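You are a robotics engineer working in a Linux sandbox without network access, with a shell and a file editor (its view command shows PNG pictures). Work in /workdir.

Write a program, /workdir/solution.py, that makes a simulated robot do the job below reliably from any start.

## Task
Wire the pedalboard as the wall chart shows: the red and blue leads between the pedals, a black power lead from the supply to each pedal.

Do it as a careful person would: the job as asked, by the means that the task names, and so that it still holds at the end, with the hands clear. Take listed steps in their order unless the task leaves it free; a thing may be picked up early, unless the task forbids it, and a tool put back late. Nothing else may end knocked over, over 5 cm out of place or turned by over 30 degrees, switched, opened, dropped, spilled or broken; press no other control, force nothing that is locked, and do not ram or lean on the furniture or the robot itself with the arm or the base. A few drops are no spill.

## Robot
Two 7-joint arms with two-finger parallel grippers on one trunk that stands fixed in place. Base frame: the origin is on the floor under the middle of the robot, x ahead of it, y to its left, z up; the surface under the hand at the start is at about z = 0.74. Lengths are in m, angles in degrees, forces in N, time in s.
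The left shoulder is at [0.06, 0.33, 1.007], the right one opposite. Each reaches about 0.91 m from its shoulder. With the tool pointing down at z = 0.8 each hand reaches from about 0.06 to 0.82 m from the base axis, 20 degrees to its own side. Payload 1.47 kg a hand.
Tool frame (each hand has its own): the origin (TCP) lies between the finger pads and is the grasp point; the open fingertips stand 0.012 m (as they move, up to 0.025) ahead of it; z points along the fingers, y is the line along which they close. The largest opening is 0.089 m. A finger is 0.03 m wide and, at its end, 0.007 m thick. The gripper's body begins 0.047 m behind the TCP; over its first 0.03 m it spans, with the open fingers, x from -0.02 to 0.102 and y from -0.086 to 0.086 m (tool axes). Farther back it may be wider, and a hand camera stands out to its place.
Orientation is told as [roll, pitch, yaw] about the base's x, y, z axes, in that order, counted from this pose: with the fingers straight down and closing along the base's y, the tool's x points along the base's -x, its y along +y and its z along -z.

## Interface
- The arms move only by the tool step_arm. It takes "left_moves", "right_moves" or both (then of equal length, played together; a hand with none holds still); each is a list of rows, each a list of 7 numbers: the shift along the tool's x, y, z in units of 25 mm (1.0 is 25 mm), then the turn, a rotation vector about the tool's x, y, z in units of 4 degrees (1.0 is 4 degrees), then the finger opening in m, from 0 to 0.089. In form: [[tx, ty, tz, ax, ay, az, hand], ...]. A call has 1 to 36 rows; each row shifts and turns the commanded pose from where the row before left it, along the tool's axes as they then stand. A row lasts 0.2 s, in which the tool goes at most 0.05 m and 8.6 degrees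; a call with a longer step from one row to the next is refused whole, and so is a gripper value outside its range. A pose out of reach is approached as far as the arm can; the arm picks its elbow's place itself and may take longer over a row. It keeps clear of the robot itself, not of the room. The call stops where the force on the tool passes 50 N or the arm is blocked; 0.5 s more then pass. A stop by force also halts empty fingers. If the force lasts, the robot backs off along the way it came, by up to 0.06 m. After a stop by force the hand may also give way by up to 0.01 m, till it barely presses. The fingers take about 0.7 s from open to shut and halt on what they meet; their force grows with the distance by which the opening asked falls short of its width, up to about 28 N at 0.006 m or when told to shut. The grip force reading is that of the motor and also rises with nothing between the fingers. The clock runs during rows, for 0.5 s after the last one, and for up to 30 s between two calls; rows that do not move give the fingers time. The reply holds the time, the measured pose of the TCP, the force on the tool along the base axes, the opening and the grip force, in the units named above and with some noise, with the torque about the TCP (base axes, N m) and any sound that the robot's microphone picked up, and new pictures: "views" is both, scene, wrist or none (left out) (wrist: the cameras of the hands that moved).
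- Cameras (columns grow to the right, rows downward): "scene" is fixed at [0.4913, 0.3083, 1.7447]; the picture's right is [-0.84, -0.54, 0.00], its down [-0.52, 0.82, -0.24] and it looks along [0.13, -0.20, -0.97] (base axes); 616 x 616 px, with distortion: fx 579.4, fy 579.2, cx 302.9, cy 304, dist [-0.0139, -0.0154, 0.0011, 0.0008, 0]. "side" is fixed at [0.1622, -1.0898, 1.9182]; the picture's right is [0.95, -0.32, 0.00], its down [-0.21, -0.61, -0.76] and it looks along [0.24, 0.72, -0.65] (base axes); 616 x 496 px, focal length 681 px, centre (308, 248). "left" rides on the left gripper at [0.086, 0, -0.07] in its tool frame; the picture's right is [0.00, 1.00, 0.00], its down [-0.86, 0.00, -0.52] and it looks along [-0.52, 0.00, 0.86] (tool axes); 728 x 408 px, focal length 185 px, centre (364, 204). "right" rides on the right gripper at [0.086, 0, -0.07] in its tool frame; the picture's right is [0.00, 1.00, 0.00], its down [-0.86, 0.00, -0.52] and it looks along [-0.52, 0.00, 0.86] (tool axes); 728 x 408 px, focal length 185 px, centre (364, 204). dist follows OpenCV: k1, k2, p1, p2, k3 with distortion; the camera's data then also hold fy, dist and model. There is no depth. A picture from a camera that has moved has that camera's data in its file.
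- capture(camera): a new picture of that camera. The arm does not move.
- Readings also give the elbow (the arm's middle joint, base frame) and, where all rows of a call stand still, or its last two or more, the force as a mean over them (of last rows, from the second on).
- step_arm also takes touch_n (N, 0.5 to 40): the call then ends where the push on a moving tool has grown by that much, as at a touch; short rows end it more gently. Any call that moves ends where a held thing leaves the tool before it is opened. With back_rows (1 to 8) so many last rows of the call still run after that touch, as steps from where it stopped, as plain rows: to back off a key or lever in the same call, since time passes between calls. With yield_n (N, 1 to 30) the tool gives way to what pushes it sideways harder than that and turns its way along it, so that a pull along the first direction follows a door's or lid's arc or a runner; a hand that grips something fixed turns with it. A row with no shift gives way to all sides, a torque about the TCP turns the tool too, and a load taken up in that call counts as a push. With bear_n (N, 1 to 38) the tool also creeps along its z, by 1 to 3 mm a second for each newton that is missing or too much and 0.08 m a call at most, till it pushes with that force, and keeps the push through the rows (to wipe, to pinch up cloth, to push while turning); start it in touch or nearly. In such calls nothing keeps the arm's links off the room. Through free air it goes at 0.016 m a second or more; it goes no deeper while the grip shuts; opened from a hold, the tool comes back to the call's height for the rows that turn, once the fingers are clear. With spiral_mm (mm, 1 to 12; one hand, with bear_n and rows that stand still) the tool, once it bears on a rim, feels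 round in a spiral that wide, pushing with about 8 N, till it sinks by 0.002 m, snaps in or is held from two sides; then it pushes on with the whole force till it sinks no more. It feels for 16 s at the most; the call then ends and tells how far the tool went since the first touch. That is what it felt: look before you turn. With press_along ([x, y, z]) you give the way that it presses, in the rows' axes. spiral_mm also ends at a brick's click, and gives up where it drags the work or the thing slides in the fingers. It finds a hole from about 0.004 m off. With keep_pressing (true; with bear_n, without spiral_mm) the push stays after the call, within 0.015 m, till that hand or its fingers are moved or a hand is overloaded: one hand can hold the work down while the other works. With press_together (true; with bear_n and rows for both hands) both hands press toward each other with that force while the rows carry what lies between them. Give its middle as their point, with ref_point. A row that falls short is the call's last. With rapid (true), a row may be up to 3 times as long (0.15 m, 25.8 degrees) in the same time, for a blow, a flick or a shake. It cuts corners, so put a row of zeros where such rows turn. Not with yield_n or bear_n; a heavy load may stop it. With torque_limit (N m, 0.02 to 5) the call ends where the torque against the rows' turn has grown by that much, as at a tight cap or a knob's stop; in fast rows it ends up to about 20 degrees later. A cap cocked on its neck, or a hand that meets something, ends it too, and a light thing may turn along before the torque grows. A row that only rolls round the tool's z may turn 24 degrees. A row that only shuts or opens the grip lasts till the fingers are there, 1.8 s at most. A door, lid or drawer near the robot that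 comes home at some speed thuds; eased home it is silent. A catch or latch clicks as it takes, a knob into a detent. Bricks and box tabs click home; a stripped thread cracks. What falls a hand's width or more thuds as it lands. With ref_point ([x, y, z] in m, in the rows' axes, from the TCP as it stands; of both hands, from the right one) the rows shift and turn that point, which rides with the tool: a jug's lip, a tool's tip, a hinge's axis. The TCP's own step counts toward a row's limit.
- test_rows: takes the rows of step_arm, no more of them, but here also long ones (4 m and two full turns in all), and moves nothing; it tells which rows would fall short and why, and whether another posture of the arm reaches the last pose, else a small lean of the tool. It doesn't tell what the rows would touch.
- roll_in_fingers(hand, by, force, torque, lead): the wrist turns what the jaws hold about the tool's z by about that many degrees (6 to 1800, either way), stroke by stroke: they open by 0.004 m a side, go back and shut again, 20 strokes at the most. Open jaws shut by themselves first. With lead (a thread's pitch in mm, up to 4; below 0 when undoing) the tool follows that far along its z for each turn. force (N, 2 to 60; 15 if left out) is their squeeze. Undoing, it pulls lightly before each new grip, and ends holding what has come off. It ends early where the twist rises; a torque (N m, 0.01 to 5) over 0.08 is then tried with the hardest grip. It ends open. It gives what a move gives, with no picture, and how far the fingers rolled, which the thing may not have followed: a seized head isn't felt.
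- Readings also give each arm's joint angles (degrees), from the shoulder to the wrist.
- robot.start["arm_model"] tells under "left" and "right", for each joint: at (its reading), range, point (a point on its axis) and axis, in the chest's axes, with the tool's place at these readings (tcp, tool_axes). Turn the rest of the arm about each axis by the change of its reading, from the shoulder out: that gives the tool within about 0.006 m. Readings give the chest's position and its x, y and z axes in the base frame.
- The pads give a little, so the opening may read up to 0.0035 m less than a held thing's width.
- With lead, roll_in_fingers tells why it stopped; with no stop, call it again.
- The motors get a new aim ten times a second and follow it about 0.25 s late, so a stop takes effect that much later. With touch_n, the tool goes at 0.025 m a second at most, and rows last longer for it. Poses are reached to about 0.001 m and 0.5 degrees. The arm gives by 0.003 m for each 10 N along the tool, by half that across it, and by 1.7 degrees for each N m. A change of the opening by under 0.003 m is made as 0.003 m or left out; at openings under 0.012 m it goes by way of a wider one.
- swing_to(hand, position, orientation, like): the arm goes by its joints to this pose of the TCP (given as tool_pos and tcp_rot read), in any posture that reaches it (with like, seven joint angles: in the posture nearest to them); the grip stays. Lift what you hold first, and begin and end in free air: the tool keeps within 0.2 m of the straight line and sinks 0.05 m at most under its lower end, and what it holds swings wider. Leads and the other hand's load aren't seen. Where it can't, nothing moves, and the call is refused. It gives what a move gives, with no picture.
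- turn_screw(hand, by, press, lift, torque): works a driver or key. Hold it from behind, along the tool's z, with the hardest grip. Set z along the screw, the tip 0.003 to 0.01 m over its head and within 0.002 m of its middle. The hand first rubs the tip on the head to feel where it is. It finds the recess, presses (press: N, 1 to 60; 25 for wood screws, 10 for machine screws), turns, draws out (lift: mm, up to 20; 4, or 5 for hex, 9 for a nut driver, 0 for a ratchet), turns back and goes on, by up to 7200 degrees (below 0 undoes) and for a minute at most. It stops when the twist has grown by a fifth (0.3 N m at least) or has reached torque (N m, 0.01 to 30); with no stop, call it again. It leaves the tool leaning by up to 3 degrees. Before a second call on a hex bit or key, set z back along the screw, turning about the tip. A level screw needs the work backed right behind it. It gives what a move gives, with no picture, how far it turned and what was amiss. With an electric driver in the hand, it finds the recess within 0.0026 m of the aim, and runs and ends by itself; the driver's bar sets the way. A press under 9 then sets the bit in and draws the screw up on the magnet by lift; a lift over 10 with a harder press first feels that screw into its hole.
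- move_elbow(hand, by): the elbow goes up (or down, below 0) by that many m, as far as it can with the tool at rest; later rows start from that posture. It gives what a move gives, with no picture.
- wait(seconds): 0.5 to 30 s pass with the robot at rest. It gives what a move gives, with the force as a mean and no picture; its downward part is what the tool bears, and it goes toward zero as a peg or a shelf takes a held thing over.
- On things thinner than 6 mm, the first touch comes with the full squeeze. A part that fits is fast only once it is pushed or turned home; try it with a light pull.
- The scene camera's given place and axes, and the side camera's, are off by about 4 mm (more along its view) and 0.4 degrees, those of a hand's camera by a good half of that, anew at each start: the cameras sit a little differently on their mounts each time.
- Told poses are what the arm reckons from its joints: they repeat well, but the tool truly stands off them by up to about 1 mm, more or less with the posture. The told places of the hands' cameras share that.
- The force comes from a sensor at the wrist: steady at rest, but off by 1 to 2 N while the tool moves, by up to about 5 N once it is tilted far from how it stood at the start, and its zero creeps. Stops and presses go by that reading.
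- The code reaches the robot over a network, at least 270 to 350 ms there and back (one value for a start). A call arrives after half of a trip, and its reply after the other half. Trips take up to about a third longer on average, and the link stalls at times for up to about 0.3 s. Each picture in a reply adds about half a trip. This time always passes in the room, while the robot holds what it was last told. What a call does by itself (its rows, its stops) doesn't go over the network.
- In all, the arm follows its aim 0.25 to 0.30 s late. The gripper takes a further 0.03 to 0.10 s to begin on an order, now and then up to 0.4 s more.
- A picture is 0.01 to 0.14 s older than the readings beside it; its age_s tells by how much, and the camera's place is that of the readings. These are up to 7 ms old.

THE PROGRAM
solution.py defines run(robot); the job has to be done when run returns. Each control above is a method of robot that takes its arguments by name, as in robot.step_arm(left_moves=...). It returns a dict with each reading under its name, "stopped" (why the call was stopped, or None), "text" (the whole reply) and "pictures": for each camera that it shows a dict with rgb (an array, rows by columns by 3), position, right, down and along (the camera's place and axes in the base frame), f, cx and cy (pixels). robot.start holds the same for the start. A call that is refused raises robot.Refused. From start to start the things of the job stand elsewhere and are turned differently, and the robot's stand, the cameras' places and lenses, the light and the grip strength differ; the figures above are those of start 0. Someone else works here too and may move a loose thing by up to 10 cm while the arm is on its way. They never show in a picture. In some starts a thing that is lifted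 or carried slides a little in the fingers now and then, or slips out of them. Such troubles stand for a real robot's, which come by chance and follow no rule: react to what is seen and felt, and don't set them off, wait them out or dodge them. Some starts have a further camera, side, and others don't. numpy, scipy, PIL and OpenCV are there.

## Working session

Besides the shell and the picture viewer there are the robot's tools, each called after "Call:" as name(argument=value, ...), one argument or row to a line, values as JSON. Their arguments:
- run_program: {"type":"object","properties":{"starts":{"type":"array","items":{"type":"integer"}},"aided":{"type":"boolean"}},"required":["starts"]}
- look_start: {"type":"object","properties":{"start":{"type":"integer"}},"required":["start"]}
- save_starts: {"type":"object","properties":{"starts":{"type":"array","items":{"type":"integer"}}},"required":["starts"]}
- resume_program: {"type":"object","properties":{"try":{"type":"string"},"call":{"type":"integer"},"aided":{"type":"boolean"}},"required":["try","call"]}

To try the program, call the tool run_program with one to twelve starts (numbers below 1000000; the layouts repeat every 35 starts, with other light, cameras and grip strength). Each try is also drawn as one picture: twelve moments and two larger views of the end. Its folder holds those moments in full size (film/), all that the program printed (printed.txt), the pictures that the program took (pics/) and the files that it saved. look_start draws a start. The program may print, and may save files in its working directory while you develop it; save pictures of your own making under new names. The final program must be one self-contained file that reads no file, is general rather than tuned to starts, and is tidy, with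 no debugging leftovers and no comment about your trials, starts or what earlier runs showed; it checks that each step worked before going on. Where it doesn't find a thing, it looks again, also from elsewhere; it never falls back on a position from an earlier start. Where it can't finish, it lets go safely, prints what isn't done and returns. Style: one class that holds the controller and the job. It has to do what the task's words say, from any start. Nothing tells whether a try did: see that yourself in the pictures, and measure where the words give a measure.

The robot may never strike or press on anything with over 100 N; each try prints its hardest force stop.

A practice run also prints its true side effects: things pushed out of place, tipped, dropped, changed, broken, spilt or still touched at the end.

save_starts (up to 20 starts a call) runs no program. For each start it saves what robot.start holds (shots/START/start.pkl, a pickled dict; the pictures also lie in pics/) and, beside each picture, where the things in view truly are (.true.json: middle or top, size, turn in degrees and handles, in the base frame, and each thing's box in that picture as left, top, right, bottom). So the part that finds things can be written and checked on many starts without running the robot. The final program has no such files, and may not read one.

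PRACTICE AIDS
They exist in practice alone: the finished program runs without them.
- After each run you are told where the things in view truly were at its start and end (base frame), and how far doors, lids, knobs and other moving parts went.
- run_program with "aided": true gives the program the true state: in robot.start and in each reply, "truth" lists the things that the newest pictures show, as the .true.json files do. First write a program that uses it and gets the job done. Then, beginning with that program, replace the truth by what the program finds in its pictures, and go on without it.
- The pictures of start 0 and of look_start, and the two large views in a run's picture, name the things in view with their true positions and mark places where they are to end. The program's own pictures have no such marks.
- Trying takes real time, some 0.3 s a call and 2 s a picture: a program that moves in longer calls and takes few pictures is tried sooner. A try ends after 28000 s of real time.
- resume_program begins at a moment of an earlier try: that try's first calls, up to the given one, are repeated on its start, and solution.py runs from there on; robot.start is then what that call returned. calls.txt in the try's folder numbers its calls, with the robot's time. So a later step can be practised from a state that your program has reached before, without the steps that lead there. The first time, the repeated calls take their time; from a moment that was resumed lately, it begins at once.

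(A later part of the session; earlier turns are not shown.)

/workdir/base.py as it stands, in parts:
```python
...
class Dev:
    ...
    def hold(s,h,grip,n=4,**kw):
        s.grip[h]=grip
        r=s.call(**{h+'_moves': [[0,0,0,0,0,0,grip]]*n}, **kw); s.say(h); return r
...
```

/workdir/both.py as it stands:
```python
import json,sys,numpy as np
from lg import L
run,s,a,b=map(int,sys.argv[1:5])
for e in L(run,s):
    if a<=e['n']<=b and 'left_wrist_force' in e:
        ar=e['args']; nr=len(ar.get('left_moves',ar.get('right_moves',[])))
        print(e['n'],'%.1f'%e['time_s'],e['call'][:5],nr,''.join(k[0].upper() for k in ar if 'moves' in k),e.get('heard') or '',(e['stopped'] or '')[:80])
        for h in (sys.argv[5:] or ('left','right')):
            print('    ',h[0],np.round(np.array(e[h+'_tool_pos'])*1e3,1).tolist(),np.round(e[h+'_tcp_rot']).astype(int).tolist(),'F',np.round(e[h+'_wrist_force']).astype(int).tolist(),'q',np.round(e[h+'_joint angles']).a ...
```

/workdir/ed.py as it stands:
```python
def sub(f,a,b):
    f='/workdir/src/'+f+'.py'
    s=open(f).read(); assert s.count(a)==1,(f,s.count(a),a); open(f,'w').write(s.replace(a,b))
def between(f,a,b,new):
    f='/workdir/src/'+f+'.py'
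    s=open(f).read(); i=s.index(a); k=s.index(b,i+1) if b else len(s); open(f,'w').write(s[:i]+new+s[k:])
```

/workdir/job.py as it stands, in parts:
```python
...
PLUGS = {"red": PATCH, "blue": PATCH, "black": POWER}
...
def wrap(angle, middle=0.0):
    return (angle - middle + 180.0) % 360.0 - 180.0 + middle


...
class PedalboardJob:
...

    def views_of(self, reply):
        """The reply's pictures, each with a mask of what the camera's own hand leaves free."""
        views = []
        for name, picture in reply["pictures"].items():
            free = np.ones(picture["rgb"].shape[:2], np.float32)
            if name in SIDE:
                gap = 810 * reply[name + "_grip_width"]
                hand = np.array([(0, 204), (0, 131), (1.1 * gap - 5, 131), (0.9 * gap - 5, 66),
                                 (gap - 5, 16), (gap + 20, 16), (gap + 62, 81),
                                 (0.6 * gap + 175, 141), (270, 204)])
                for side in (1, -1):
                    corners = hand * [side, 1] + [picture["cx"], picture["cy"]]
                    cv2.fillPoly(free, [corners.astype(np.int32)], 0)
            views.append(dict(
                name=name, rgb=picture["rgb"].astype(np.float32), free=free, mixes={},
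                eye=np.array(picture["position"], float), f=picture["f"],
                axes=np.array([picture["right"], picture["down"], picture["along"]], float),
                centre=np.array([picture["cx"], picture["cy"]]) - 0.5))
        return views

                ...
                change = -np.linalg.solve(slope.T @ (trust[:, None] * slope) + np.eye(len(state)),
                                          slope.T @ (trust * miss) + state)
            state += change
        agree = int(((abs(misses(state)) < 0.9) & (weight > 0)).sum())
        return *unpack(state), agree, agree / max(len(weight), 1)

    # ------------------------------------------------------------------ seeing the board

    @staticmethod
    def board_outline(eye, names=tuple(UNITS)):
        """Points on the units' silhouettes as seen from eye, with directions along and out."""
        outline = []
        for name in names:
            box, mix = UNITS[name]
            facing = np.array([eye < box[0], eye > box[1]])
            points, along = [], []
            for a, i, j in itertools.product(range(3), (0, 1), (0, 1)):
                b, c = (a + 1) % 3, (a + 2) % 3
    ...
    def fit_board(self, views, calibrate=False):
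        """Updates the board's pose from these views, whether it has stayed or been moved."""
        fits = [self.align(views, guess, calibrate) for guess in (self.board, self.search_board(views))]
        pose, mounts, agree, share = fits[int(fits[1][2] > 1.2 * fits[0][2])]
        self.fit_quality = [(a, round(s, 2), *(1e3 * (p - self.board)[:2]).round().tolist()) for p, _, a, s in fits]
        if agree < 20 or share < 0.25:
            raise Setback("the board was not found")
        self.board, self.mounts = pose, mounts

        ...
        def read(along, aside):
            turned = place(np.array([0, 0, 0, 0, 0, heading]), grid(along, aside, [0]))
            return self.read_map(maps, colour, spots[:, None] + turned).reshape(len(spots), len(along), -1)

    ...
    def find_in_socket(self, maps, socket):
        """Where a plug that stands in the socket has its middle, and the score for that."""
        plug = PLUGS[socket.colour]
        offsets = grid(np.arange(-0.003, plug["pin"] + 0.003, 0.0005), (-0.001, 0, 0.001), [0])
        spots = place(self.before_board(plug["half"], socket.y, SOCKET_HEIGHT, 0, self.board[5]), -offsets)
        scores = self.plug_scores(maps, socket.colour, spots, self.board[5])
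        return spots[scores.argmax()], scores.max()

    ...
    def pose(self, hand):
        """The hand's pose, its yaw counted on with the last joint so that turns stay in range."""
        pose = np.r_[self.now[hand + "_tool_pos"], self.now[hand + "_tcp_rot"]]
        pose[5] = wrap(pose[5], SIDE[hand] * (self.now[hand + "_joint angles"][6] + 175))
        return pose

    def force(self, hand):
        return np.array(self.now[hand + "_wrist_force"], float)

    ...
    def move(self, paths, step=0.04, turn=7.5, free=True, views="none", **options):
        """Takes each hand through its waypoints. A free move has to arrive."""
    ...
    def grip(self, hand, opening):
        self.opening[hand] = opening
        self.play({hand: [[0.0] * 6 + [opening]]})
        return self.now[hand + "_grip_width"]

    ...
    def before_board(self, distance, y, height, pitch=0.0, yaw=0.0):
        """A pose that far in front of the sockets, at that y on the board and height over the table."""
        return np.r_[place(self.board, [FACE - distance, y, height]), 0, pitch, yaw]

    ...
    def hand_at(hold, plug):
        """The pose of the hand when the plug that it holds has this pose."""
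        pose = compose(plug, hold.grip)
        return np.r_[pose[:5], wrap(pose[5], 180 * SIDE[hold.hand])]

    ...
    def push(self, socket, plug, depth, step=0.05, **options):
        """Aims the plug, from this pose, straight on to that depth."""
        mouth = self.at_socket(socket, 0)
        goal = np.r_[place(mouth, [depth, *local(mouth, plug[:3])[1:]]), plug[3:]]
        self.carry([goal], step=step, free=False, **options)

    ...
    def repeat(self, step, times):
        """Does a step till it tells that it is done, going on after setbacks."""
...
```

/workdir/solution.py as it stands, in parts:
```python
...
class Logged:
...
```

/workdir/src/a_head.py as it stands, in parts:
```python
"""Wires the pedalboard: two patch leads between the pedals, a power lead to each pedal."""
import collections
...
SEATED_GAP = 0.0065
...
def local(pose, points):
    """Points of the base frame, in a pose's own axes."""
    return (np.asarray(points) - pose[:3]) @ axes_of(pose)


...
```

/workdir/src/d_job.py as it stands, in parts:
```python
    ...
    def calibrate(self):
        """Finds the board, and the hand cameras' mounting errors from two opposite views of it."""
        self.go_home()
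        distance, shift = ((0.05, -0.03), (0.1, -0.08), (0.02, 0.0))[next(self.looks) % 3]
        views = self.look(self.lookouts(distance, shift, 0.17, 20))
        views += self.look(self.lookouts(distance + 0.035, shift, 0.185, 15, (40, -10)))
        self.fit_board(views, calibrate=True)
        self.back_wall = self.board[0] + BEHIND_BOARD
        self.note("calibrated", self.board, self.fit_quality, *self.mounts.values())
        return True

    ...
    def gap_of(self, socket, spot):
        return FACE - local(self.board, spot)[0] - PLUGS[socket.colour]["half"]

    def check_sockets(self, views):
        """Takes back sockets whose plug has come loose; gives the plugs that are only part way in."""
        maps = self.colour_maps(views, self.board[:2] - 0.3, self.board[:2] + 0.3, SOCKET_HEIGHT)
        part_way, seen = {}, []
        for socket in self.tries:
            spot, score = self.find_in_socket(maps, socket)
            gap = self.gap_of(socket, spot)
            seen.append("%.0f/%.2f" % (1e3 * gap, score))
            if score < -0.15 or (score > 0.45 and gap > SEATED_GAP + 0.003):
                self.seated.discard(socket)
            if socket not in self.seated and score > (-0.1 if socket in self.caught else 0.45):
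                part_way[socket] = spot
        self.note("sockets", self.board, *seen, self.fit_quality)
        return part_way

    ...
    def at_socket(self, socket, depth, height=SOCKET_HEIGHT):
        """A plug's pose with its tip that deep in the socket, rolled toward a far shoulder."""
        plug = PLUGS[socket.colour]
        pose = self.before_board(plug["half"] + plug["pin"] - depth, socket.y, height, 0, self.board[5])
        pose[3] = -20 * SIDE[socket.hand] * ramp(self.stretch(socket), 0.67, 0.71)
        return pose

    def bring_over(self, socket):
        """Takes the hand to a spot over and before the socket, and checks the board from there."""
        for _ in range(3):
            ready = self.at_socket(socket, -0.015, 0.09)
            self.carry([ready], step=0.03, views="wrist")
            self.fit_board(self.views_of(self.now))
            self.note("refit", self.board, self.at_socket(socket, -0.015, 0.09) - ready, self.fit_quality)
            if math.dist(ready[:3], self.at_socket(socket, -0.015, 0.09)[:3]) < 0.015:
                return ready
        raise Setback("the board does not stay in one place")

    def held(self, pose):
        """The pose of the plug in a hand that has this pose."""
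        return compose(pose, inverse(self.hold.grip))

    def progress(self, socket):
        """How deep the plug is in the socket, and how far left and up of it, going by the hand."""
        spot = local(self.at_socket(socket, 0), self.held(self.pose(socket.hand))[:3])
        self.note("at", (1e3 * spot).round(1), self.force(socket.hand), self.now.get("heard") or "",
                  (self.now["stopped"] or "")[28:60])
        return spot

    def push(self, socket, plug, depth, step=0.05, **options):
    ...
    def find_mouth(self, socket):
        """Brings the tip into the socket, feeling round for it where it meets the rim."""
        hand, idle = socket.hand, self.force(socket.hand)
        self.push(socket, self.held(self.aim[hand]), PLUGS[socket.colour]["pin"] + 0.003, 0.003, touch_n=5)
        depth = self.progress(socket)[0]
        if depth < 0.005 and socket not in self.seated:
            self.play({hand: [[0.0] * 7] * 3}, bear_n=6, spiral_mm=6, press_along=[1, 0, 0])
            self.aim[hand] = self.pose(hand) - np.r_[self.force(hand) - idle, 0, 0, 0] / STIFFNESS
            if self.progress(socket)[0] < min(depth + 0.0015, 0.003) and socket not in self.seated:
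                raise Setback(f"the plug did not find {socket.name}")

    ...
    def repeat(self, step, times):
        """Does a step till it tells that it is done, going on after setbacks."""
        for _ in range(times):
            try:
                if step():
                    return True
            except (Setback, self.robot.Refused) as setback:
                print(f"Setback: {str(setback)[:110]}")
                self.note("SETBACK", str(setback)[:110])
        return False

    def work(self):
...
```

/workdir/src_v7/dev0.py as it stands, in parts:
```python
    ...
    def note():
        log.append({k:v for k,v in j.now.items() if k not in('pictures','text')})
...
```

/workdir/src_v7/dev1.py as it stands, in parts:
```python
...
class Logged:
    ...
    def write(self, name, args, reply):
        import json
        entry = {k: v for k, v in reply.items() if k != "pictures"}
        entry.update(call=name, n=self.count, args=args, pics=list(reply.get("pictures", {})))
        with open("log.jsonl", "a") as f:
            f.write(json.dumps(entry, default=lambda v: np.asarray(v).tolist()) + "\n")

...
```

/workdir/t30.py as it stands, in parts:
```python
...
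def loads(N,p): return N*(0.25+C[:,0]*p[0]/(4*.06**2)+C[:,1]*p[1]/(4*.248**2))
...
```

```bash
cd /workdir && cat mk.py && cat > e3.py <<'EOF'
from ed import *
sub('d_job','''        part_way, seen = {}, []
''','''        part_way = {}
''')
sub('d_job','''            gap = self.gap_of(socket, spot)
            seen.append("%.0f/%.2f" % (1e3 * gap, score))
            if score < -0.15 or (score > 0.45 and gap > SEATED_GAP + 0.003):''','''            if score < -0.15 or (score > 0.45 and self.gap_of(socket, spot) > SEATED_GAP + 0.003):''')
sub('d_job','''        self.note("sockets", self.board, *seen, self.fit_quality)
''','''        self.note("sockets", self.board, *["%.0f/%.2f" % (1e3 * self.gap_of(s, self.find_in_socket(maps, s)[0]), self.find_in_socket(maps, s)[1]) for s in self.tries])
''')
sub('d_job','self.note("calibrated", self.board, self.fit_quality, ','self.note("calibrated", self.board, ')
sub('d_job',' - ready, self.fit_quality)',' - ready)')
sub('b_see','''        self.fit_quality = [(a, round(s, 2), *(1e3 * (p - self.board)[:2]).round().tolist()) for p, _, a, s in fits]
''','''        self.note("fit", [(a, round(s, 2), *(1e3 * (p - self.board)[:2]).round().tolist()) for p, _, a, s in fits])
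''')
sub('d_job','''            self.progress(socket)
            if self.now["stopped"]:''','''            self.note("drawn", self.progress(socket))
            if self.now["stopped"]:''')
sub('d_job','''        spot = local(self.at_socket(socket, 0), self.held(self.pose(socket.hand))[:3])
        self.note("at", (1e3 * spot).round(1), self.force(socket.hand), self.now.get("heard") or "",
                  (self.now["stopped"] or "")[28:60])
        return spot
''','''        self.note("at", (1e3 * local(self.at_socket(socket, 0), self.held(self.pose(socket.hand))[:3])).round(1), self.force(socket.hand), self.now.get("heard") or "", (self.now["stopped"] or "")[28:60])
        return local(self.at_socket(socket, 0), self.held(self.pose(socket.hand))[:3])
''')
sub('d_job','''print(f"Setback: {str(setback)[:110]}")''','''print(f"Setback: {setback}")''')
EOF
python e3.py && cat > src/z_run.py <<'EOF'


def run(robot):
    PedalboardJob(robot).work()
EOF
cat > fin.py <<'EOF'
"""fin.py OUT: the final build, without the development notes"""
import subprocess,sys,ast
subprocess.run('python mk.py /tmp/full.py z_run',shell=True,check=True)
L=[l for l in open('/tmp/full.py') if not l.strip().startswith('self.note(')]
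s=''.join(L); ast.parse(s); assert 'note' not in s
open(sys.argv[1],'w').write(s); print(len(L),'lines; longest',max(map(len,L))-1)
EOF
python fin.py final.py; awk 'length>116' final.py | wc -l; sed -n 128,140p final.py; tail -8 final.py
```

```text
import sys,glob
parts=['a_head','a_init','b_see','c_move','d_job']+sys.argv[2:]
import os
open(sys.argv[1],'w').write(''.join(open(f'/workdir/src/{p}.py').read() for p in parts if os.path.exists(f'/workdir/src/{p}.py')))
1139 lines; longest 119
1


class Setback(Exception):
    """A step did not work; the job goes on from a new look at the table."""
class PedalboardJob:
    def __init__(self, robot):
        self.robot = robot
        self.now = robot.start
        self.aim = {hand: self.pose(hand) for hand in SIDE}
        self.opening = dict.fromkeys(SIDE, WIDE)
        self.mounts = {hand: np.zeros(6) for hand in SIDE}
        self.board = self.search_board(self.views_of(robot.start))
        self.back_wall = self.board[0] + BEHIND_BOARD
        if missing:
            print("Not done: no plug is home in", ", ".join(missing))
        else:
            print("All ten plugs are home." if checked else "Not done: the last check of the plugs.")


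def run(robot):
    PedalboardJob(robot).work()
```

```bash
cd /workdir && python both.py 032 198 256 260 | cut -c1-170; python - <<'EOF'
import json,glob
for f in sorted(glob.glob('runs/0[23][0-9]*/log.jsonl')):
    if int(f[5:8])<29: continue
    for l in open(f):
        e=json.loads(l)
        if e.get('stopped') and 'passed its limit' in e['stopped']: print(f[5:17],e['n'],e['stopped'][:330],'| heard',e.get('heard'))
EOF
```

```text
256 637.8 step_ 1 R  
     l [625.9, 218.3, 802.4] [0, -1, -177] F [0, 0, -2] q [60, 56, -65, 97, 55, 66, -18]
     r [694.3, 0.9, 828.5] [-14, -10, 95] F [-3, -4, 18] q [24, 46, 4, 78, 1, 39, 112]
257 638.9 step_ 1 R  
     l [625.9, 218.3, 802.4] [0, -1, -177] F [-1, 0, -1] q [60, 56, -65, 97, 55, 66, -18]
     r [694.2, 0.8, 828.5] [-14, -10, 95] F [-4, -4, 21] q [24, 46, 4, 79, 1, 39, 112]
258 640.7 step_ 1 L  
     l [623.0, 218.0, 802.5] [0, -1, -177] F [-2, 0, -1] q [61, 55, -65, 98, 55, 66, -18]
     r [694.2, 0.9, 828.5] [-14, -10, 95] F [-3, -3, 21] q [24, 46, 4, 79, 1, 39, 112]
259 642.0 step_ 1 L snap stopped in row 1 (right hand): the force on the tool passed its limit at 50 N (t
     l [631.8, 218.5, 802.4] [0, -1, -177] F [-3, -1, 1] q [58, 56, -64, 95, 54, 67, -17]
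     r [693.9, 0.7, 829.1] [-14, -9, 95] F [-1, 0, 2] q [24, 46, 4, 79, 1, 39, 112]
260 643.1 step_ 1 L  
     l [631.4, 218.5, 802.2] [0, 0, -177] F [-2, 0, 1] q [59, 56, -64, 96, 55, 66, -18]
     r [694.9, 1.1, 829.2] [-14, -10, 95] F [-2, 0, 3] q [24, 46, 4, 79, 1, 39, 112]
029_start192 56 stopped in row 1 (right hand): the force on the tool passed its limit at 50 N (the readings are from after the stop); the commanded pose is now the measured one | heard None
030_start229 79 stopped in row 1 (right hand): the force on the tool passed its limit at 50 N (the readings are from after the stop); the commanded pose is now the measured one | heard snap
031_start183 80 stopped in row 1 (right hand): the force on the tool passed its limit at 50 N (the readings are from after the stop); the commanded pose is now the measured one | heard snap
032_start198 259 stopped in row 1 (right hand): the force on the tool passed its limit at 50 N (the readings are from after the stop); the commanded pose is now the measured one | heard snap
```

```bash
cd /workdir && cat > mk.py <<'EOF'
import sys
parts=['a_head','a_init','b_see','c_move','d_job']+sys.argv[2:]
out=''
for p in parts:
    s=open(f'/workdir/src/{p}.py').read().strip('\n')+'\n'
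    out+=('' if not out else '\n' if s.startswith(' ') else '\n\n')+s
open(sys.argv[1],'w').write(out)
EOF
cat > e4.py <<'EOF'
from ed import *
sub('a_head','''"""Wires the pedalboard: two patch leads between the pedals, a power lead to each pedal."""''','''"""Wires the pedalboard: two patch leads between the pedals, then a power lead to each pedal.

Before each plug the hand cameras survey the board and the table. One hand picks the plug up and
feels it into its socket while the other holds the board. A plug counts as home once it has
snapped in and for as long as the surveys still show it there.
"""''')
EOF
python e4.py; python fin.py final.py; cat > lint.py <<'EOF'
import ast,sys,collections
s=open(sys.argv[1]).read(); t=ast.parse(s)
loads=collections.Counter(n.id for n in ast.walk(t) if isinstance(n,ast.Name) and isinstance(n.ctx,ast.Load))
attrs=collections.Counter(n.attr for n in ast.walk(t) if isinstance(n,ast.Attribute) and isinstance(n.ctx,ast.Load))
for n in t.body:
    names=[]
    if isinstance(n,ast.Assign): names=[x.id for x in ast.walk(n.targets[0]) if isinstance(x,ast.Name)]
    if isinstance(n,(ast.FunctionDef,ast.ClassDef)): names=[n.name]
    if isinstance(n,(ast.Import,ast.ImportFrom)): names=[a.asname or a.name for a in n.names]
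    for x in names:
        if not loads[x]: print('unused global',x)
for f in ast.walk(t):
    if isinstance(f,ast.FunctionDef):
        if not attrs[f.name] and not loads[f.name]: print('unused def',f.name)
        st={n.id for n in ast.walk(f) if isinstance(n,ast.Name) and isinstance(n.ctx,ast.Store)}|{a.arg for a in f.args.args}
        ld={n.id for n in ast.walk(f) if isinstance(n,ast.Name) and isinstance(n.ctx,ast.Load)}
        for x in st-ld-{'_'}: print('unused local',f.name,x)
for n in ast.walk(t):
    if isinstance(n,ast.Attribute) and isinstance(n.ctx,ast.Store) and not attrs[n.attr]: print('unused attr',n.attr)
import builtins
allst={n.id for n in ast.walk(t) if isinstance(n,ast.Name) and isinstance(n.ctx,ast.Store)}|{a.arg for n in ast.walk(t) if isinstance(n,ast.arguments) for a in n.args+([n.vararg] if n.vararg else [])+([n.kwarg] if n.kwarg else [])}|{n.name for n in ast.walk(t) if isinstance(n,(ast.FunctionDef,ast.ClassDef,ast.ExceptHandler))}|{(a.asname or a.name) for n in ast.walk(t) if isinstance(n,(ast.Import,ast.ImportFrom)) for a in n.names}
print('undefined',[x for x in loads if x not in allst and not hasattr(builtins,x)])
EOF
python lint.py final.py; awk 'length>112' final.py | cut -c1-140; grep -n -i "start\|trial\|run \|debug" final.py | cut -c1-140
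```

```text
1147 lines; longest 119
unused global run
unused def run
unused def __init__
unused local views_of self
unused local search_board row
undefined []
        scale = np.r_[0.05, 0.05, 0, 0, 0, 10, np.tile([0.0025, 0.0025, 0.003, 0.004, 0.004, 0.004], len(hands))]
        spots = [self.before_board(distance, y + shift, PLUGS[socket.colour]["radius"], 0, 90 * np.sign(wrap(plug[5])))
                self.hold = hold._replace(grip=np.r_[local(plug, self.pose(hand)[:3]) * [1, 0, 1], hold.grip[3:]])
            self.push(socket, self.held(self.aim[socket.hand]), -0.01, 0.003, touch_n=PLUGS[socket.colour]["pull"])
        checked = self.repeat(self.unfold, 2) and self.repeat(self.calibrate, 4) and self.repeat(self.advance, 60)
142:        self.now = robot.start
146:        self.board = self.search_board(self.views_of(robot.start))
229:        start = np.r_[pose, np.zeros(6 * len(hands))]
232:            values = start + scale * state
```

```bash
cd /workdir && cat > e5.py <<'EOF'
from ed import *
sub('b_see','''    def views_of(self, reply):''','''    @staticmethod
    def views_of(reply):''')
sub('b_see','''        scale = np.r_[0.05, 0.05, 0, 0, 0, 10, np.tile([0.0025, 0.0025, 0.003, 0.004, 0.004, 0.004], len(hands))]
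''','''        scale = np.array([0.05, 0.05, 0, 0, 0, 10] + [0.0025, 0.0025, 0.003, 0.004, 0.004, 0.004] * len(hands))
''')
sub('d_job','''        spots = [self.before_board(distance, y + shift, PLUGS[socket.colour]["radius"], 0, 90 * np.sign(wrap(plug[5])))
''','''        height, heading = PLUGS[socket.colour]["radius"], 90 * np.sign(wrap(plug[5]))
        spots = [self.before_board(distance, y + shift, height, 0, heading)
''')
sub('d_job','''                self.hold = hold._replace(grip=np.r_[local(plug, self.pose(hand)[:3]) * [1, 0, 1], hold.grip[3:]])
''','''                ahead, _, up = local(plug, self.pose(hand)[:3])
                self.hold = hold._replace(grip=np.r_[ahead, 0, up, hold.grip[3:]])
''')
sub('d_job','''            self.push(socket, self.held(self.aim[socket.hand]), -0.01, 0.003, touch_n=PLUGS[socket.colour]["pull"])
''','''            pull = PLUGS[socket.colour]["pull"]
            self.push(socket, self.held(self.aim[socket.hand]), -0.01, 0.003, touch_n=pull)
''')
sub('d_job','''        checked = self.repeat(self.unfold, 2) and self.repeat(self.calibrate, 4) and self.repeat(self.advance, 60)
''','''        ready = self.repeat(self.unfold, 2) and self.repeat(self.calibrate, 4)
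        checked = ready and self.repeat(self.advance, 60)
''')
EOF
python e5.py; cat > src/slip.py <<'EOF'


class Slippy(PedalboardJob):
    def carry(self, poses, **options):
        hand = self.hold.hand
        if self.slips < 3 and self.way_back and options.get("free", True) and self.dice.random() < 0.11:
            self.slips += 1
            goal = self.hand_at(self.hold, poses[-1]); share = self.dice.uniform(0.3, 1.0)
            self.move({hand: [self.aim[hand] + share * (goal - self.aim[hand])]}, step=0.025)
            self.note("DROP", self.socket.name, self.held(self.pose(hand)))
            self.grip(hand, 0.03); self.grip(hand, 0.0)
            return super().carry([self.held(self.aim[hand])])
        return super().carry(poses, **options)


def run(robot):
    job = Slippy(Logged(robot))
    job.slips, job.dice = 0, np.random.default_rng(int(robot.start["pictures"]["scene"]["rgb"].sum()) % 100000)
    job.work()
    print("time", job.now["time_s"])
EOF
python fin.py final.py; python mk.py job.py; python mk.py solution.py dev1 slip; python -c "import ast;ast.parse(open('solution.py').read())"
```

```text
1152 lines; longest 112
```

Call:
run_program(
  starts=[325,339,353,361,373,382],
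)

```text
start 325: the program ran to its end; ended at 922 s after 372 calls; force stops 0; side effects: none; picture: runs/035_start325/film.png
truly, at the start (base frame, m): red patch lead middle [0.587, 0.387, 0.744]; red patch plug middle [0.595, 0.495, 0.747], turned -7.0 degrees; red patch plug middle [0.579, 0.28, 0.747], turned -10.0 degrees; blue patch lead middle [0.584, 0.083, 0.744]; blue patch plug middle [0.577, 0.191, 0.747], turned 1.0 degrees; blue patch plug middle [0.59, -0.025, 0.747], turned -2.0 degrees; power lead middle [0.517, 0.162, 0.742]; power plug middle [0.494, 0.417, 0.746], turned 5.0 degrees; power plug middle [0.536, -0.093, 0.746], turned -175.0 degrees; power lead middle [0.449, 0.267, 0.742]; power plug middle [0.441, 0.523, 0.746], turned 2.0 degrees; power plug middle [0.454, 0.012, 0.746], turned -179.0 degrees; power lead middle [0.383, 0.114, 0.742]; power plug middle [0.377, 0.369, 0.746], turned 1.0 degrees; power plug middle [0.385, -0.142, 0.746], turned -179.0 degrees; polishing cloth middle [0.547, -0.215, 0.752], its own corners [[0.498, -0.115, 0.742], [0.442, -0.289, 0.741], [0.646, -0.308, 0.741], [0.639, -0.122, 0.741]], 44% lying open
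truly, at the end (base frame, m): red patch lead middle [0.565, 0.291, 0.778]; red patch plug middle [0.631, 0.268, 0.782], turned 89.0 degrees; red patch plug middle [0.632, 0.321, 0.782], turned 90.0 degrees; blue patch lead middle [0.562, 0.173, 0.777]; blue patch plug middle [0.629, 0.203, 0.782], turned -88.0 degrees; blue patch plug middle [0.628, 0.15, 0.782], turned -91.0 degrees; power lead middle [0.542, 0.157, 0.756]; power plug middle [0.625, 0.354, 0.782], turned -88.0 degrees; power plug middle [0.615, -0.04, 0.782], turned -94.0 degrees; power lead middle [0.44, 0.07, 0.749]; power plug middle [0.433, 0.282, 0.746], turned -16.0 degrees; power plug middle [0.612, -0.013, 0.75], turned 32.0 degrees; power lead middle [0.497, 0.111, 0.758]; power plug middle [0.622, 0.236, 0.782], turned -91.0 degrees; power plug middle [0.616, -0.006, 0.782], turned -92.0 degrees; pedalboard middle [0.696, 0.172, 0.778], turned -91.0 degrees
Setback: the black plug slipped out of the fingers
Setback: the black plug slipped out of the fingers
Setback: the black plug is no longer there
Setback: the black plug is no longer there
Setback: the black plug is no longer there
Setback: the black plug is no longer there
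Setback: the black plug is no longer there
Setback: the right hand did not arrive (None)
Setback: the black plug is no longer there
Setback: the black plug is no longer there
Setback: the black plug is no longer there
Setback: the black plug cannot be gripped where it lies
Setback: the black plug is no longer there
Not done: no plug is home in supply 1, overdrive 9V
time 922.1

start 339: the program ran to its end; ended at 1453 s after 583 calls; force stops 0; side effects: power lead a on the floor; power lead b on the floor; picture: runs/035_start339/film.png
truly, at the start (base frame, m): red patch lead middle [0.615, 0.314, 0.744]; red patch plug middle [0.622, 0.422, 0.747], turned -6.0 degrees; red patch plug middle [0.609, 0.206, 0.747], turned -9.0 degrees; blue patch lead middle [0.634, -0.013, 0.744]; blue patch plug middle [0.63, 0.095, 0.747], turned 0.0 degrees; blue patch plug middle [0.637, -0.121, 0.747], turned -3.0 degrees; power lead middle [0.577, 0.097, 0.742]; power plug middle [0.575, 0.353, 0.746], turned 0.0 degrees; power plug middle [0.577, -0.159, 0.746], turned -180.0 degrees; power lead middle [0.534, 0.113, 0.742]; power plug middle [0.535, 0.369, 0.746], turned -1.0 degrees; power plug middle [0.53, -0.143, 0.746], turned 179.0 degrees; power lead middle [0.486, 0.036, 0.742]; power plug middle [0.514, 0.29, 0.746], turned -7.0 degrees; power plug middle [0.455, -0.218, 0.746], turned 173.0 degrees; polishing cloth middle [0.648, -0.315, 0.752], its own corners [[0.598, -0.215, 0.742], [0.542, -0.389, 0.741], [0.746, -0.408, 0.741], [0.739, -0.222, 0.741]], 44% lying open
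truly, at the end (base frame, m): red patch lead middle [0.623, 0.279, 0.779]; red patch plug middle [0.691, 0.264, 0.782], turned 97.0 degrees; red patch plug middle [0.686, 0.316, 0.782], turned 97.0 degrees; blue patch lead middle [0.635, 0.161, 0.777]; blue patch plug middle [0.698, 0.199, 0.782], turned 83.0 degrees; blue patch plug middle [0.703, 0.147, 0.782], turned -84.0 degrees; power lead middle [0.613, 0.143, 0.757]; power plug middle [0.674, 0.347, 0.782], turned -80.0 degrees; power plug middle [0.714, -0.043, 0.782], turned -90.0 degrees; power lead middle [0.579, 0.09, 0.758]; power plug middle [0.687, 0.231, 0.782], turned -84.0 degrees; power plug middle [0.711, -0.01, 0.782], turned -85.0 degrees; power lead middle [0.394, 0.151, 0.002]; power plug middle [0.274, -0.068, 0.006], turned 164.0 degrees; power plug middle [0.473, 0.378, 0.006], turned 8.0 degrees; polishing cloth middle [0.648, -0.315, 0.752], its own corners [[0.598, -0.215, 0.742], [0.542, -0.389, 0.741], [0.746, -0.408, 0.741], [0.739, -0.222, 0.741]], 44% lying open
Setback: the red plug slipped out of the fingers
Setback: the blue plug slipped out of the fingers
Setback: the black plug slipped out of the fingers
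Setback: the plug did not snap into supply 2
Setback: the plug did not snap into supply 2
Setback: the plug did not snap into supply 2
Setback: the fingers landed on something beside the black plug
Setback: the fingers landed on something beside the black plug
Setback: the fingers landed on something beside the black plug
Setback: the black plug is no longer there
Setback: the black plug is no longer there
Setback: the black plug is no longer there
Setback: the black plug cannot be gripped where it lies
Setback: the black plug is no longer there
Setback: the black plug is no longer there
Setback: the black plug is no longer there
Setback: the black plug is no longer there
Setback: the black plug cannot be gripped where it lies
Not done: no plug is home in supply 1, overdrive 9V
time 1453.0

start 353: the program ran to its end; ended at 937 s after 370 calls; force stops 0; side effects: none; picture: runs/035_start353/film.png
truly, at the start (base frame, m): red patch lead middle [0.637, 0.273, 0.744]; red patch plug middle [0.637, 0.381, 0.747], turned -2.0 degrees; red patch plug middle [0.637, 0.165, 0.747], turned -5.0 degrees; blue patch lead middle [0.637, -0.07, 0.744]; blue patch plug middle [0.648, 0.037, 0.747], turned -8.0 degrees; blue patch plug middle [0.626, -0.178, 0.747], turned -11.0 degrees; power lead middle [0.559, 0.058, 0.742]; power plug middle [0.584, 0.312, 0.746], turned -6.0 degrees; power plug middle [0.532, -0.197, 0.746], turned 174.0 degrees; power lead middle [0.536, 0.124, 0.742]; power plug middle [0.548, 0.38, 0.746], turned -3.0 degrees; power plug middle [0.522, -0.131, 0.746], turned 177.0 degrees; power lead middle [0.453, 0.163, 0.742]; power plug middle [0.454, 0.418, 0.746], turned -1.0 degrees; power plug middle [0.449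, -0.093, 0.746], turned 179.0 degrees; polishing cloth middle [0.648, -0.315, 0.752], its own corners [[0.598, -0.215, 0.742], [0.542, -0.389, 0.741], [0.746, -0.408, 0.741], [0.739, -0.222, 0.741]], 44% lying open
truly, at the end (base frame, m): red patch lead middle [0.628, 0.203, 0.779]; red patch plug middle [0.69, 0.238, 0.782], turned 97.0 degrees; red patch plug middle [0.697, 0.186, 0.782], turned 98.0 degrees; blue patch lead middle [0.644, 0.082, 0.777]; blue patch plug middle [0.706, 0.121, 0.782], turned -42.0 degrees; blue patch plug middle [0.712, 0.069, 0.782], turned 95.0 degrees; power lead middle [0.624, 0.063, 0.757]; power plug middle [0.678, 0.269, 0.782], turned -79.0 degrees; power plug middle [0.728, -0.121, 0.782], turned -88.0 degrees; power lead middle [0.584, -0.027, 0.759]; power plug middle [0.708, 0.035, 0.781], turned -81.0 degrees; power plug middle [0.72, -0.054, 0.782], turned -84.0 degrees; power lead middle [0.589, 0.01, 0.758]; power plug middle [0.693, 0.152, 0.782], turned -82.0 degrees; power plug middle [0.724, -0.088, 0.782], turned -84.0 degrees; polishing cloth middle [0.648, -0.315, 0.752], its own corners [[0.598, -0.215, 0.742], [0.542, -0.389, 0.741], [0.746, -0.408, 0.741], [0.739, -0.222, 0.741]], 44% lying open
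Setback: the red plug slipped out of the fingers
Setback: the red plug slipped out of the fingers
Setback: the red plug slipped out of the fingers
Setback: the board was not found
Setback: the board was not found
All ten plugs are home.
time 937.1

start 361: the program ran to its end; ended at 1050 s after 402 calls; force stops 0; side effects: none; picture: runs/035_start361/film.png
truly, at the start (base frame, m): red patch lead middle [0.562, 0.265, 0.744]; red patch plug middle [0.566, 0.373, 0.747], turned -4.0 degrees; red patch plug middle [0.558, 0.157, 0.747], turned -8.0 degrees; blue patch lead middle [0.582, -0.042, 0.744]; blue patch plug middle [0.582, 0.066, 0.747], turned -2.0 degrees; blue patch plug middle [0.582, -0.15, 0.747], turned -6.0 degrees; power lead middle [0.579, 0.161, 0.742]; power plug middle [0.61, 0.415, 0.746], turned -7.0 degrees; power plug middle [0.545, -0.093, 0.746], turned 173.0 degrees; power lead middle [0.471, 0.048, 0.742]; power plug middle [0.459, 0.304, 0.746], turned 2.0 degrees; power plug middle [0.48, -0.207, 0.746], turned -178.0 degrees; power lead middle [0.393, 0.141, 0.742]; power plug middle [0.393, 0.397, 0.746], turned 0.0 degrees; power plug middle [0.391, -0.115, 0.746], turned 180.0 degrees
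truly, at the end (base frame, m): red patch lead middle [0.589, 0.237, 0.784]; red patch plug middle [0.653, 0.204, 0.782], turned 84.0 degrees; red patch plug middle [0.659, 0.256, 0.782], turned 83.0 degrees; blue patch lead middle [0.576, 0.116, 0.777]; blue patch plug middle [0.646, 0.139, 0.782], turned -95.0 degrees; blue patch plug middle [0.64, 0.087, 0.782], turned -96.0 degrees; power lead middle [0.554, 0.102, 0.756]; power plug middle [0.655, 0.289, 0.782], turned -93.0 degrees; power plug middle [0.61, -0.102, 0.782], turned 117.0 degrees; power lead middle [0.506, 0.059, 0.757]; power plug middle [0.641, 0.172, 0.782], turned -77.0 degrees; power plug middle [0.614, -0.068, 0.782], turned 89.0 degrees; power lead middle [0.492, 0.017, 0.759]; power plug middle [0.628, 0.055, 0.782], turned -95.0 degrees; power plug middle [0.617, -0.034, 0.782], turned 112.0 degrees; polishing cloth middle [0.598, -0.315, 0.752], its own corners [[0.548, -0.215, 0.742], [0.492, -0.389, 0.741], [0.696, -0.408, 0.741], [0.689, -0.222, 0.741]], 44% lying open
Setback: the red plug slipped out of the fingers
Setback: the red plug slipped out of the fingers
Setback: the red plug slipped out of the fingers
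All ten plugs are home.
time 1049.9

start 373: the program ran to its end; ended at 936 s after 387 calls; force stops 0; side effects: none; picture: runs/035_start373/film.png
truly, at the start (base frame, m): red patch lead middle [0.576, 0.289, 0.744]; red patch plug middle [0.567, 0.396, 0.747], turned 2.0 degrees; red patch plug middle [0.585, 0.181, 0.747], turned 0.0 degrees; blue patch lead middle [0.566, -0.072, 0.744]; blue patch plug middle [0.551, 0.035, 0.747], turned 6.0 degrees; blue patch plug middle [0.582, -0.179, 0.747], turned 3.0 degrees; power lead middle [0.52, 0.062, 0.742]; power plug middle [0.545, 0.316, 0.746], turned -6.0 degrees; power plug middle [0.492, -0.192, 0.746], turned 174.0 degrees; power lead middle [0.461, 0.18, 0.742]; power plug middle [0.438, 0.434, 0.746], turned 5.0 degrees; power plug middle [0.482, -0.075, 0.746], turned -175.0 degrees; power lead middle [0.437, 0.079, 0.742]; power plug middle [0.399, 0.327, 0.746], turned 21.0 degrees; power plug middle [0.434, -0.176, 0.746], turned 178.0 degrees; polishing cloth middle [0.597, -0.315, 0.752], its own corners [[0.548, -0.215, 0.742], [0.492, -0.39, 0.741], [0.696, -0.408, 0.741], [0.689, -0.222, 0.741]], 44% lying open
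truly, at the end (base frame, m): red patch lead middle [0.579, 0.271, 0.778]; red patch plug middle [0.644, 0.304, 0.782], turned 92.0 degrees; red patch plug middle [0.647, 0.252, 0.782], turned -87.0 degrees; blue patch lead middle [0.585, 0.152, 0.777]; blue patch plug middle [0.65, 0.186, 0.782], turned 87.0 degrees; blue patch plug middle [0.653, 0.134, 0.782], turned -87.0 degrees; power lead middle [0.565, 0.134, 0.756]; power plug middle [0.634, 0.336, 0.782], turned -81.0 degrees; power plug middle [0.655, -0.057, 0.782], turned -122.0 degrees; power lead middle [0.526, 0.084, 0.757]; power plug middle [0.64, 0.218, 0.781], turned -80.0 degrees; power plug middle [0.653, -0.023, 0.782], turned -99.0 degrees; power lead middle [0.519, 0.036, 0.758]; power plug middle [0.646, 0.101, 0.782], turned -75.0 degrees; power plug middle [0.651, 0.011, 0.782], turned 96.0 degrees; polishing cloth middle [0.597, -0.315, 0.752], its own corners [[0.548, -0.215, 0.742], [0.492, -0.39, 0.741], [0.696, -0.408, 0.741], [0.689, -0.222, 0.741]], 44% lying open
Setback: the red plug slipped out of the fingers
Setback: the red plug slipped out of the fingers
Setback: the red plug slipped out of the fingers
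Setback: the fingers landed on something beside the black plug
Setback: the plug did not find compressor 9V
All ten plugs are home.
time 935.9

start 382: the program ran to its end; ended at 1018 s after 428 calls; force stops 0; side effects: none; picture: runs/035_start382/film.png
truly, at the start (base frame, m): red patch lead middle [0.623, 0.279, 0.744]; red patch plug middle [0.633, 0.387, 0.747], turned -8.0 degrees; red patch plug middle [0.612, 0.172, 0.747], turned -11.0 degrees; blue patch lead middle [0.645, -0.068, 0.744]; blue patch plug middle [0.627, 0.039, 0.747], turned 7.0 degrees; blue patch plug middle [0.662, -0.174, 0.747], turned 4.0 degrees; power lead middle [0.587, 0.095, 0.742]; power plug middle [0.596, 0.35, 0.746], turned -2.0 degrees; power plug middle [0.576, -0.161, 0.746], turned 178.0 degrees; power lead middle [0.511, 0.013, 0.743]; power plug middle [0.516, 0.268, 0.746], turned -3.0 degrees; power plug middle [0.501, -0.242, 0.746], turned 179.0 degrees; power lead middle [0.52, 0.166, 0.742]; power plug middle [0.56, 0.419, 0.746], turned -9.0 degrees; power plug middle [0.481, -0.086, 0.746], turned 171.0 degrees
truly, at the end (base frame, m): red patch lead middle [0.661, 0.272, 0.778]; red patch plug middle [0.723, 0.239, 0.782], turned 80.0 degrees; red patch plug middle [0.732, 0.291, 0.782], turned 88.0 degrees; blue patch lead middle [0.642, 0.155, 0.775]; blue patch plug middle [0.711, 0.175, 0.782], turned -102.0 degrees; blue patch plug middle [0.702, 0.123, 0.782], turned -101.0 degrees; power lead middle [0.615, 0.145, 0.756]; power plug middle [0.73, 0.324, 0.782], turned -94.0 degrees; power plug middle [0.66, -0.063, 0.782], turned -122.0 degrees; power lead middle [0.568, 0.098, 0.757]; power plug middle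 [0.709, 0.208, 0.782], turned -96.0 degrees; power plug middle [0.666, -0.03, 0.782], turned -121.0 degrees; power lead middle [0.55, 0.063, 0.758]; power plug middle [0.688, 0.092, 0.782], turned -96.0 degrees; power plug middle [0.672, 0.004, 0.782], turned -102.0 degrees; polishing cloth middle [0.648, -0.315, 0.752], its own corners [[0.598, -0.215, 0.742], [0.542, -0.389, 0.741], [0.746, -0.408, 0.741], [0.739, -0.222, 0.741]], 44% lying open
Setback: the black plug slipped out of the fingers
Setback: the black plug slipped out of the fingers
Setback: the black plug cannot be gripped where it lies
Setback: the left hand did not arrive (None)
Setback: the black plug cannot be gripped where it lies
Setback: the left hand did not arrive (None)
Setback: the black plug cannot be gripped where it lies
Setback: the black plug slipped out of the fingers
Setback: the black plug cannot be gripped where it lies
All ten plugs are home.
time 1017.7
```

```bash
cd /workdir && ls && wc -l src/* && python fin.py final.py && python lint.py final.py; ls runs | tail -20
```

```text
__pycache__
ba0.py
base.py
bias.py
black.pkl
boards.pkl
boards2.pkl
both.py
cases12.pkl
coarse.py
cu.py
ds.pkl
ds.py
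e1.py
e2.py
e3.py
e4.py
e5.py
ed.py
ev.py
ev2.py
fin.py
final.py
fits8.pkl
fo.py
gr.py
ins.sh
jab.py
job.py
kin.py
last.py
lay.py
lg.py
lint.py
mer.py
mk.py
mkres.py
mv.py
nt.sh
off.py
ov.py
pics
plugs.py
runs
sc.py
scan.py
shots
solution.py
src
src_v1
src_v2
src_v3
src_v4
src_v5_hold
src_v6
src_v7
start0
sv.py
t1.py
t10.py
t11.py
t12.py
t13.py
t14.py
t15.py
t16.py
t17.py
t18.py
t19.py
t2.py
t20.py
t21.py
t22.py
t23.py
t24.py
t25.py
t26.py
t27.py
t28.py
t29.py
t3.py
t30.py
t31.py
t4.py
t5.py
t6.py
t7.py
t8.py
t9.py
tools.py
top.py
tr.py
view
vis.py
wall.py
  136 src/a_head.py
   22 src/a_init.py
  296 src/b_see.py
   86 src/c_move.py
  627 src/d_job.py
   22 src/dev0.py
   34 src/dev1.py
   23 src/exp1.py
   29 src/exp2.py
   21 src/exp3.py
   18 src/exp4.py
   10 src/res.py
   20 src/slip.py
    4 src/z_run.py
 1348 total
1152 lines; longest 112
unused global run
unused def run
unused def __init__
unused local search_board row
undefined []
032_start200
032_start201
032_start224
033_start224
034_start202
034_start203
034_start204
034_start205
034_start206
034_start207
034_start208
034_start209
034_start283
034_start294
035_start325
035_start339
035_start353
035_start361
035_start373
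035_start382
```

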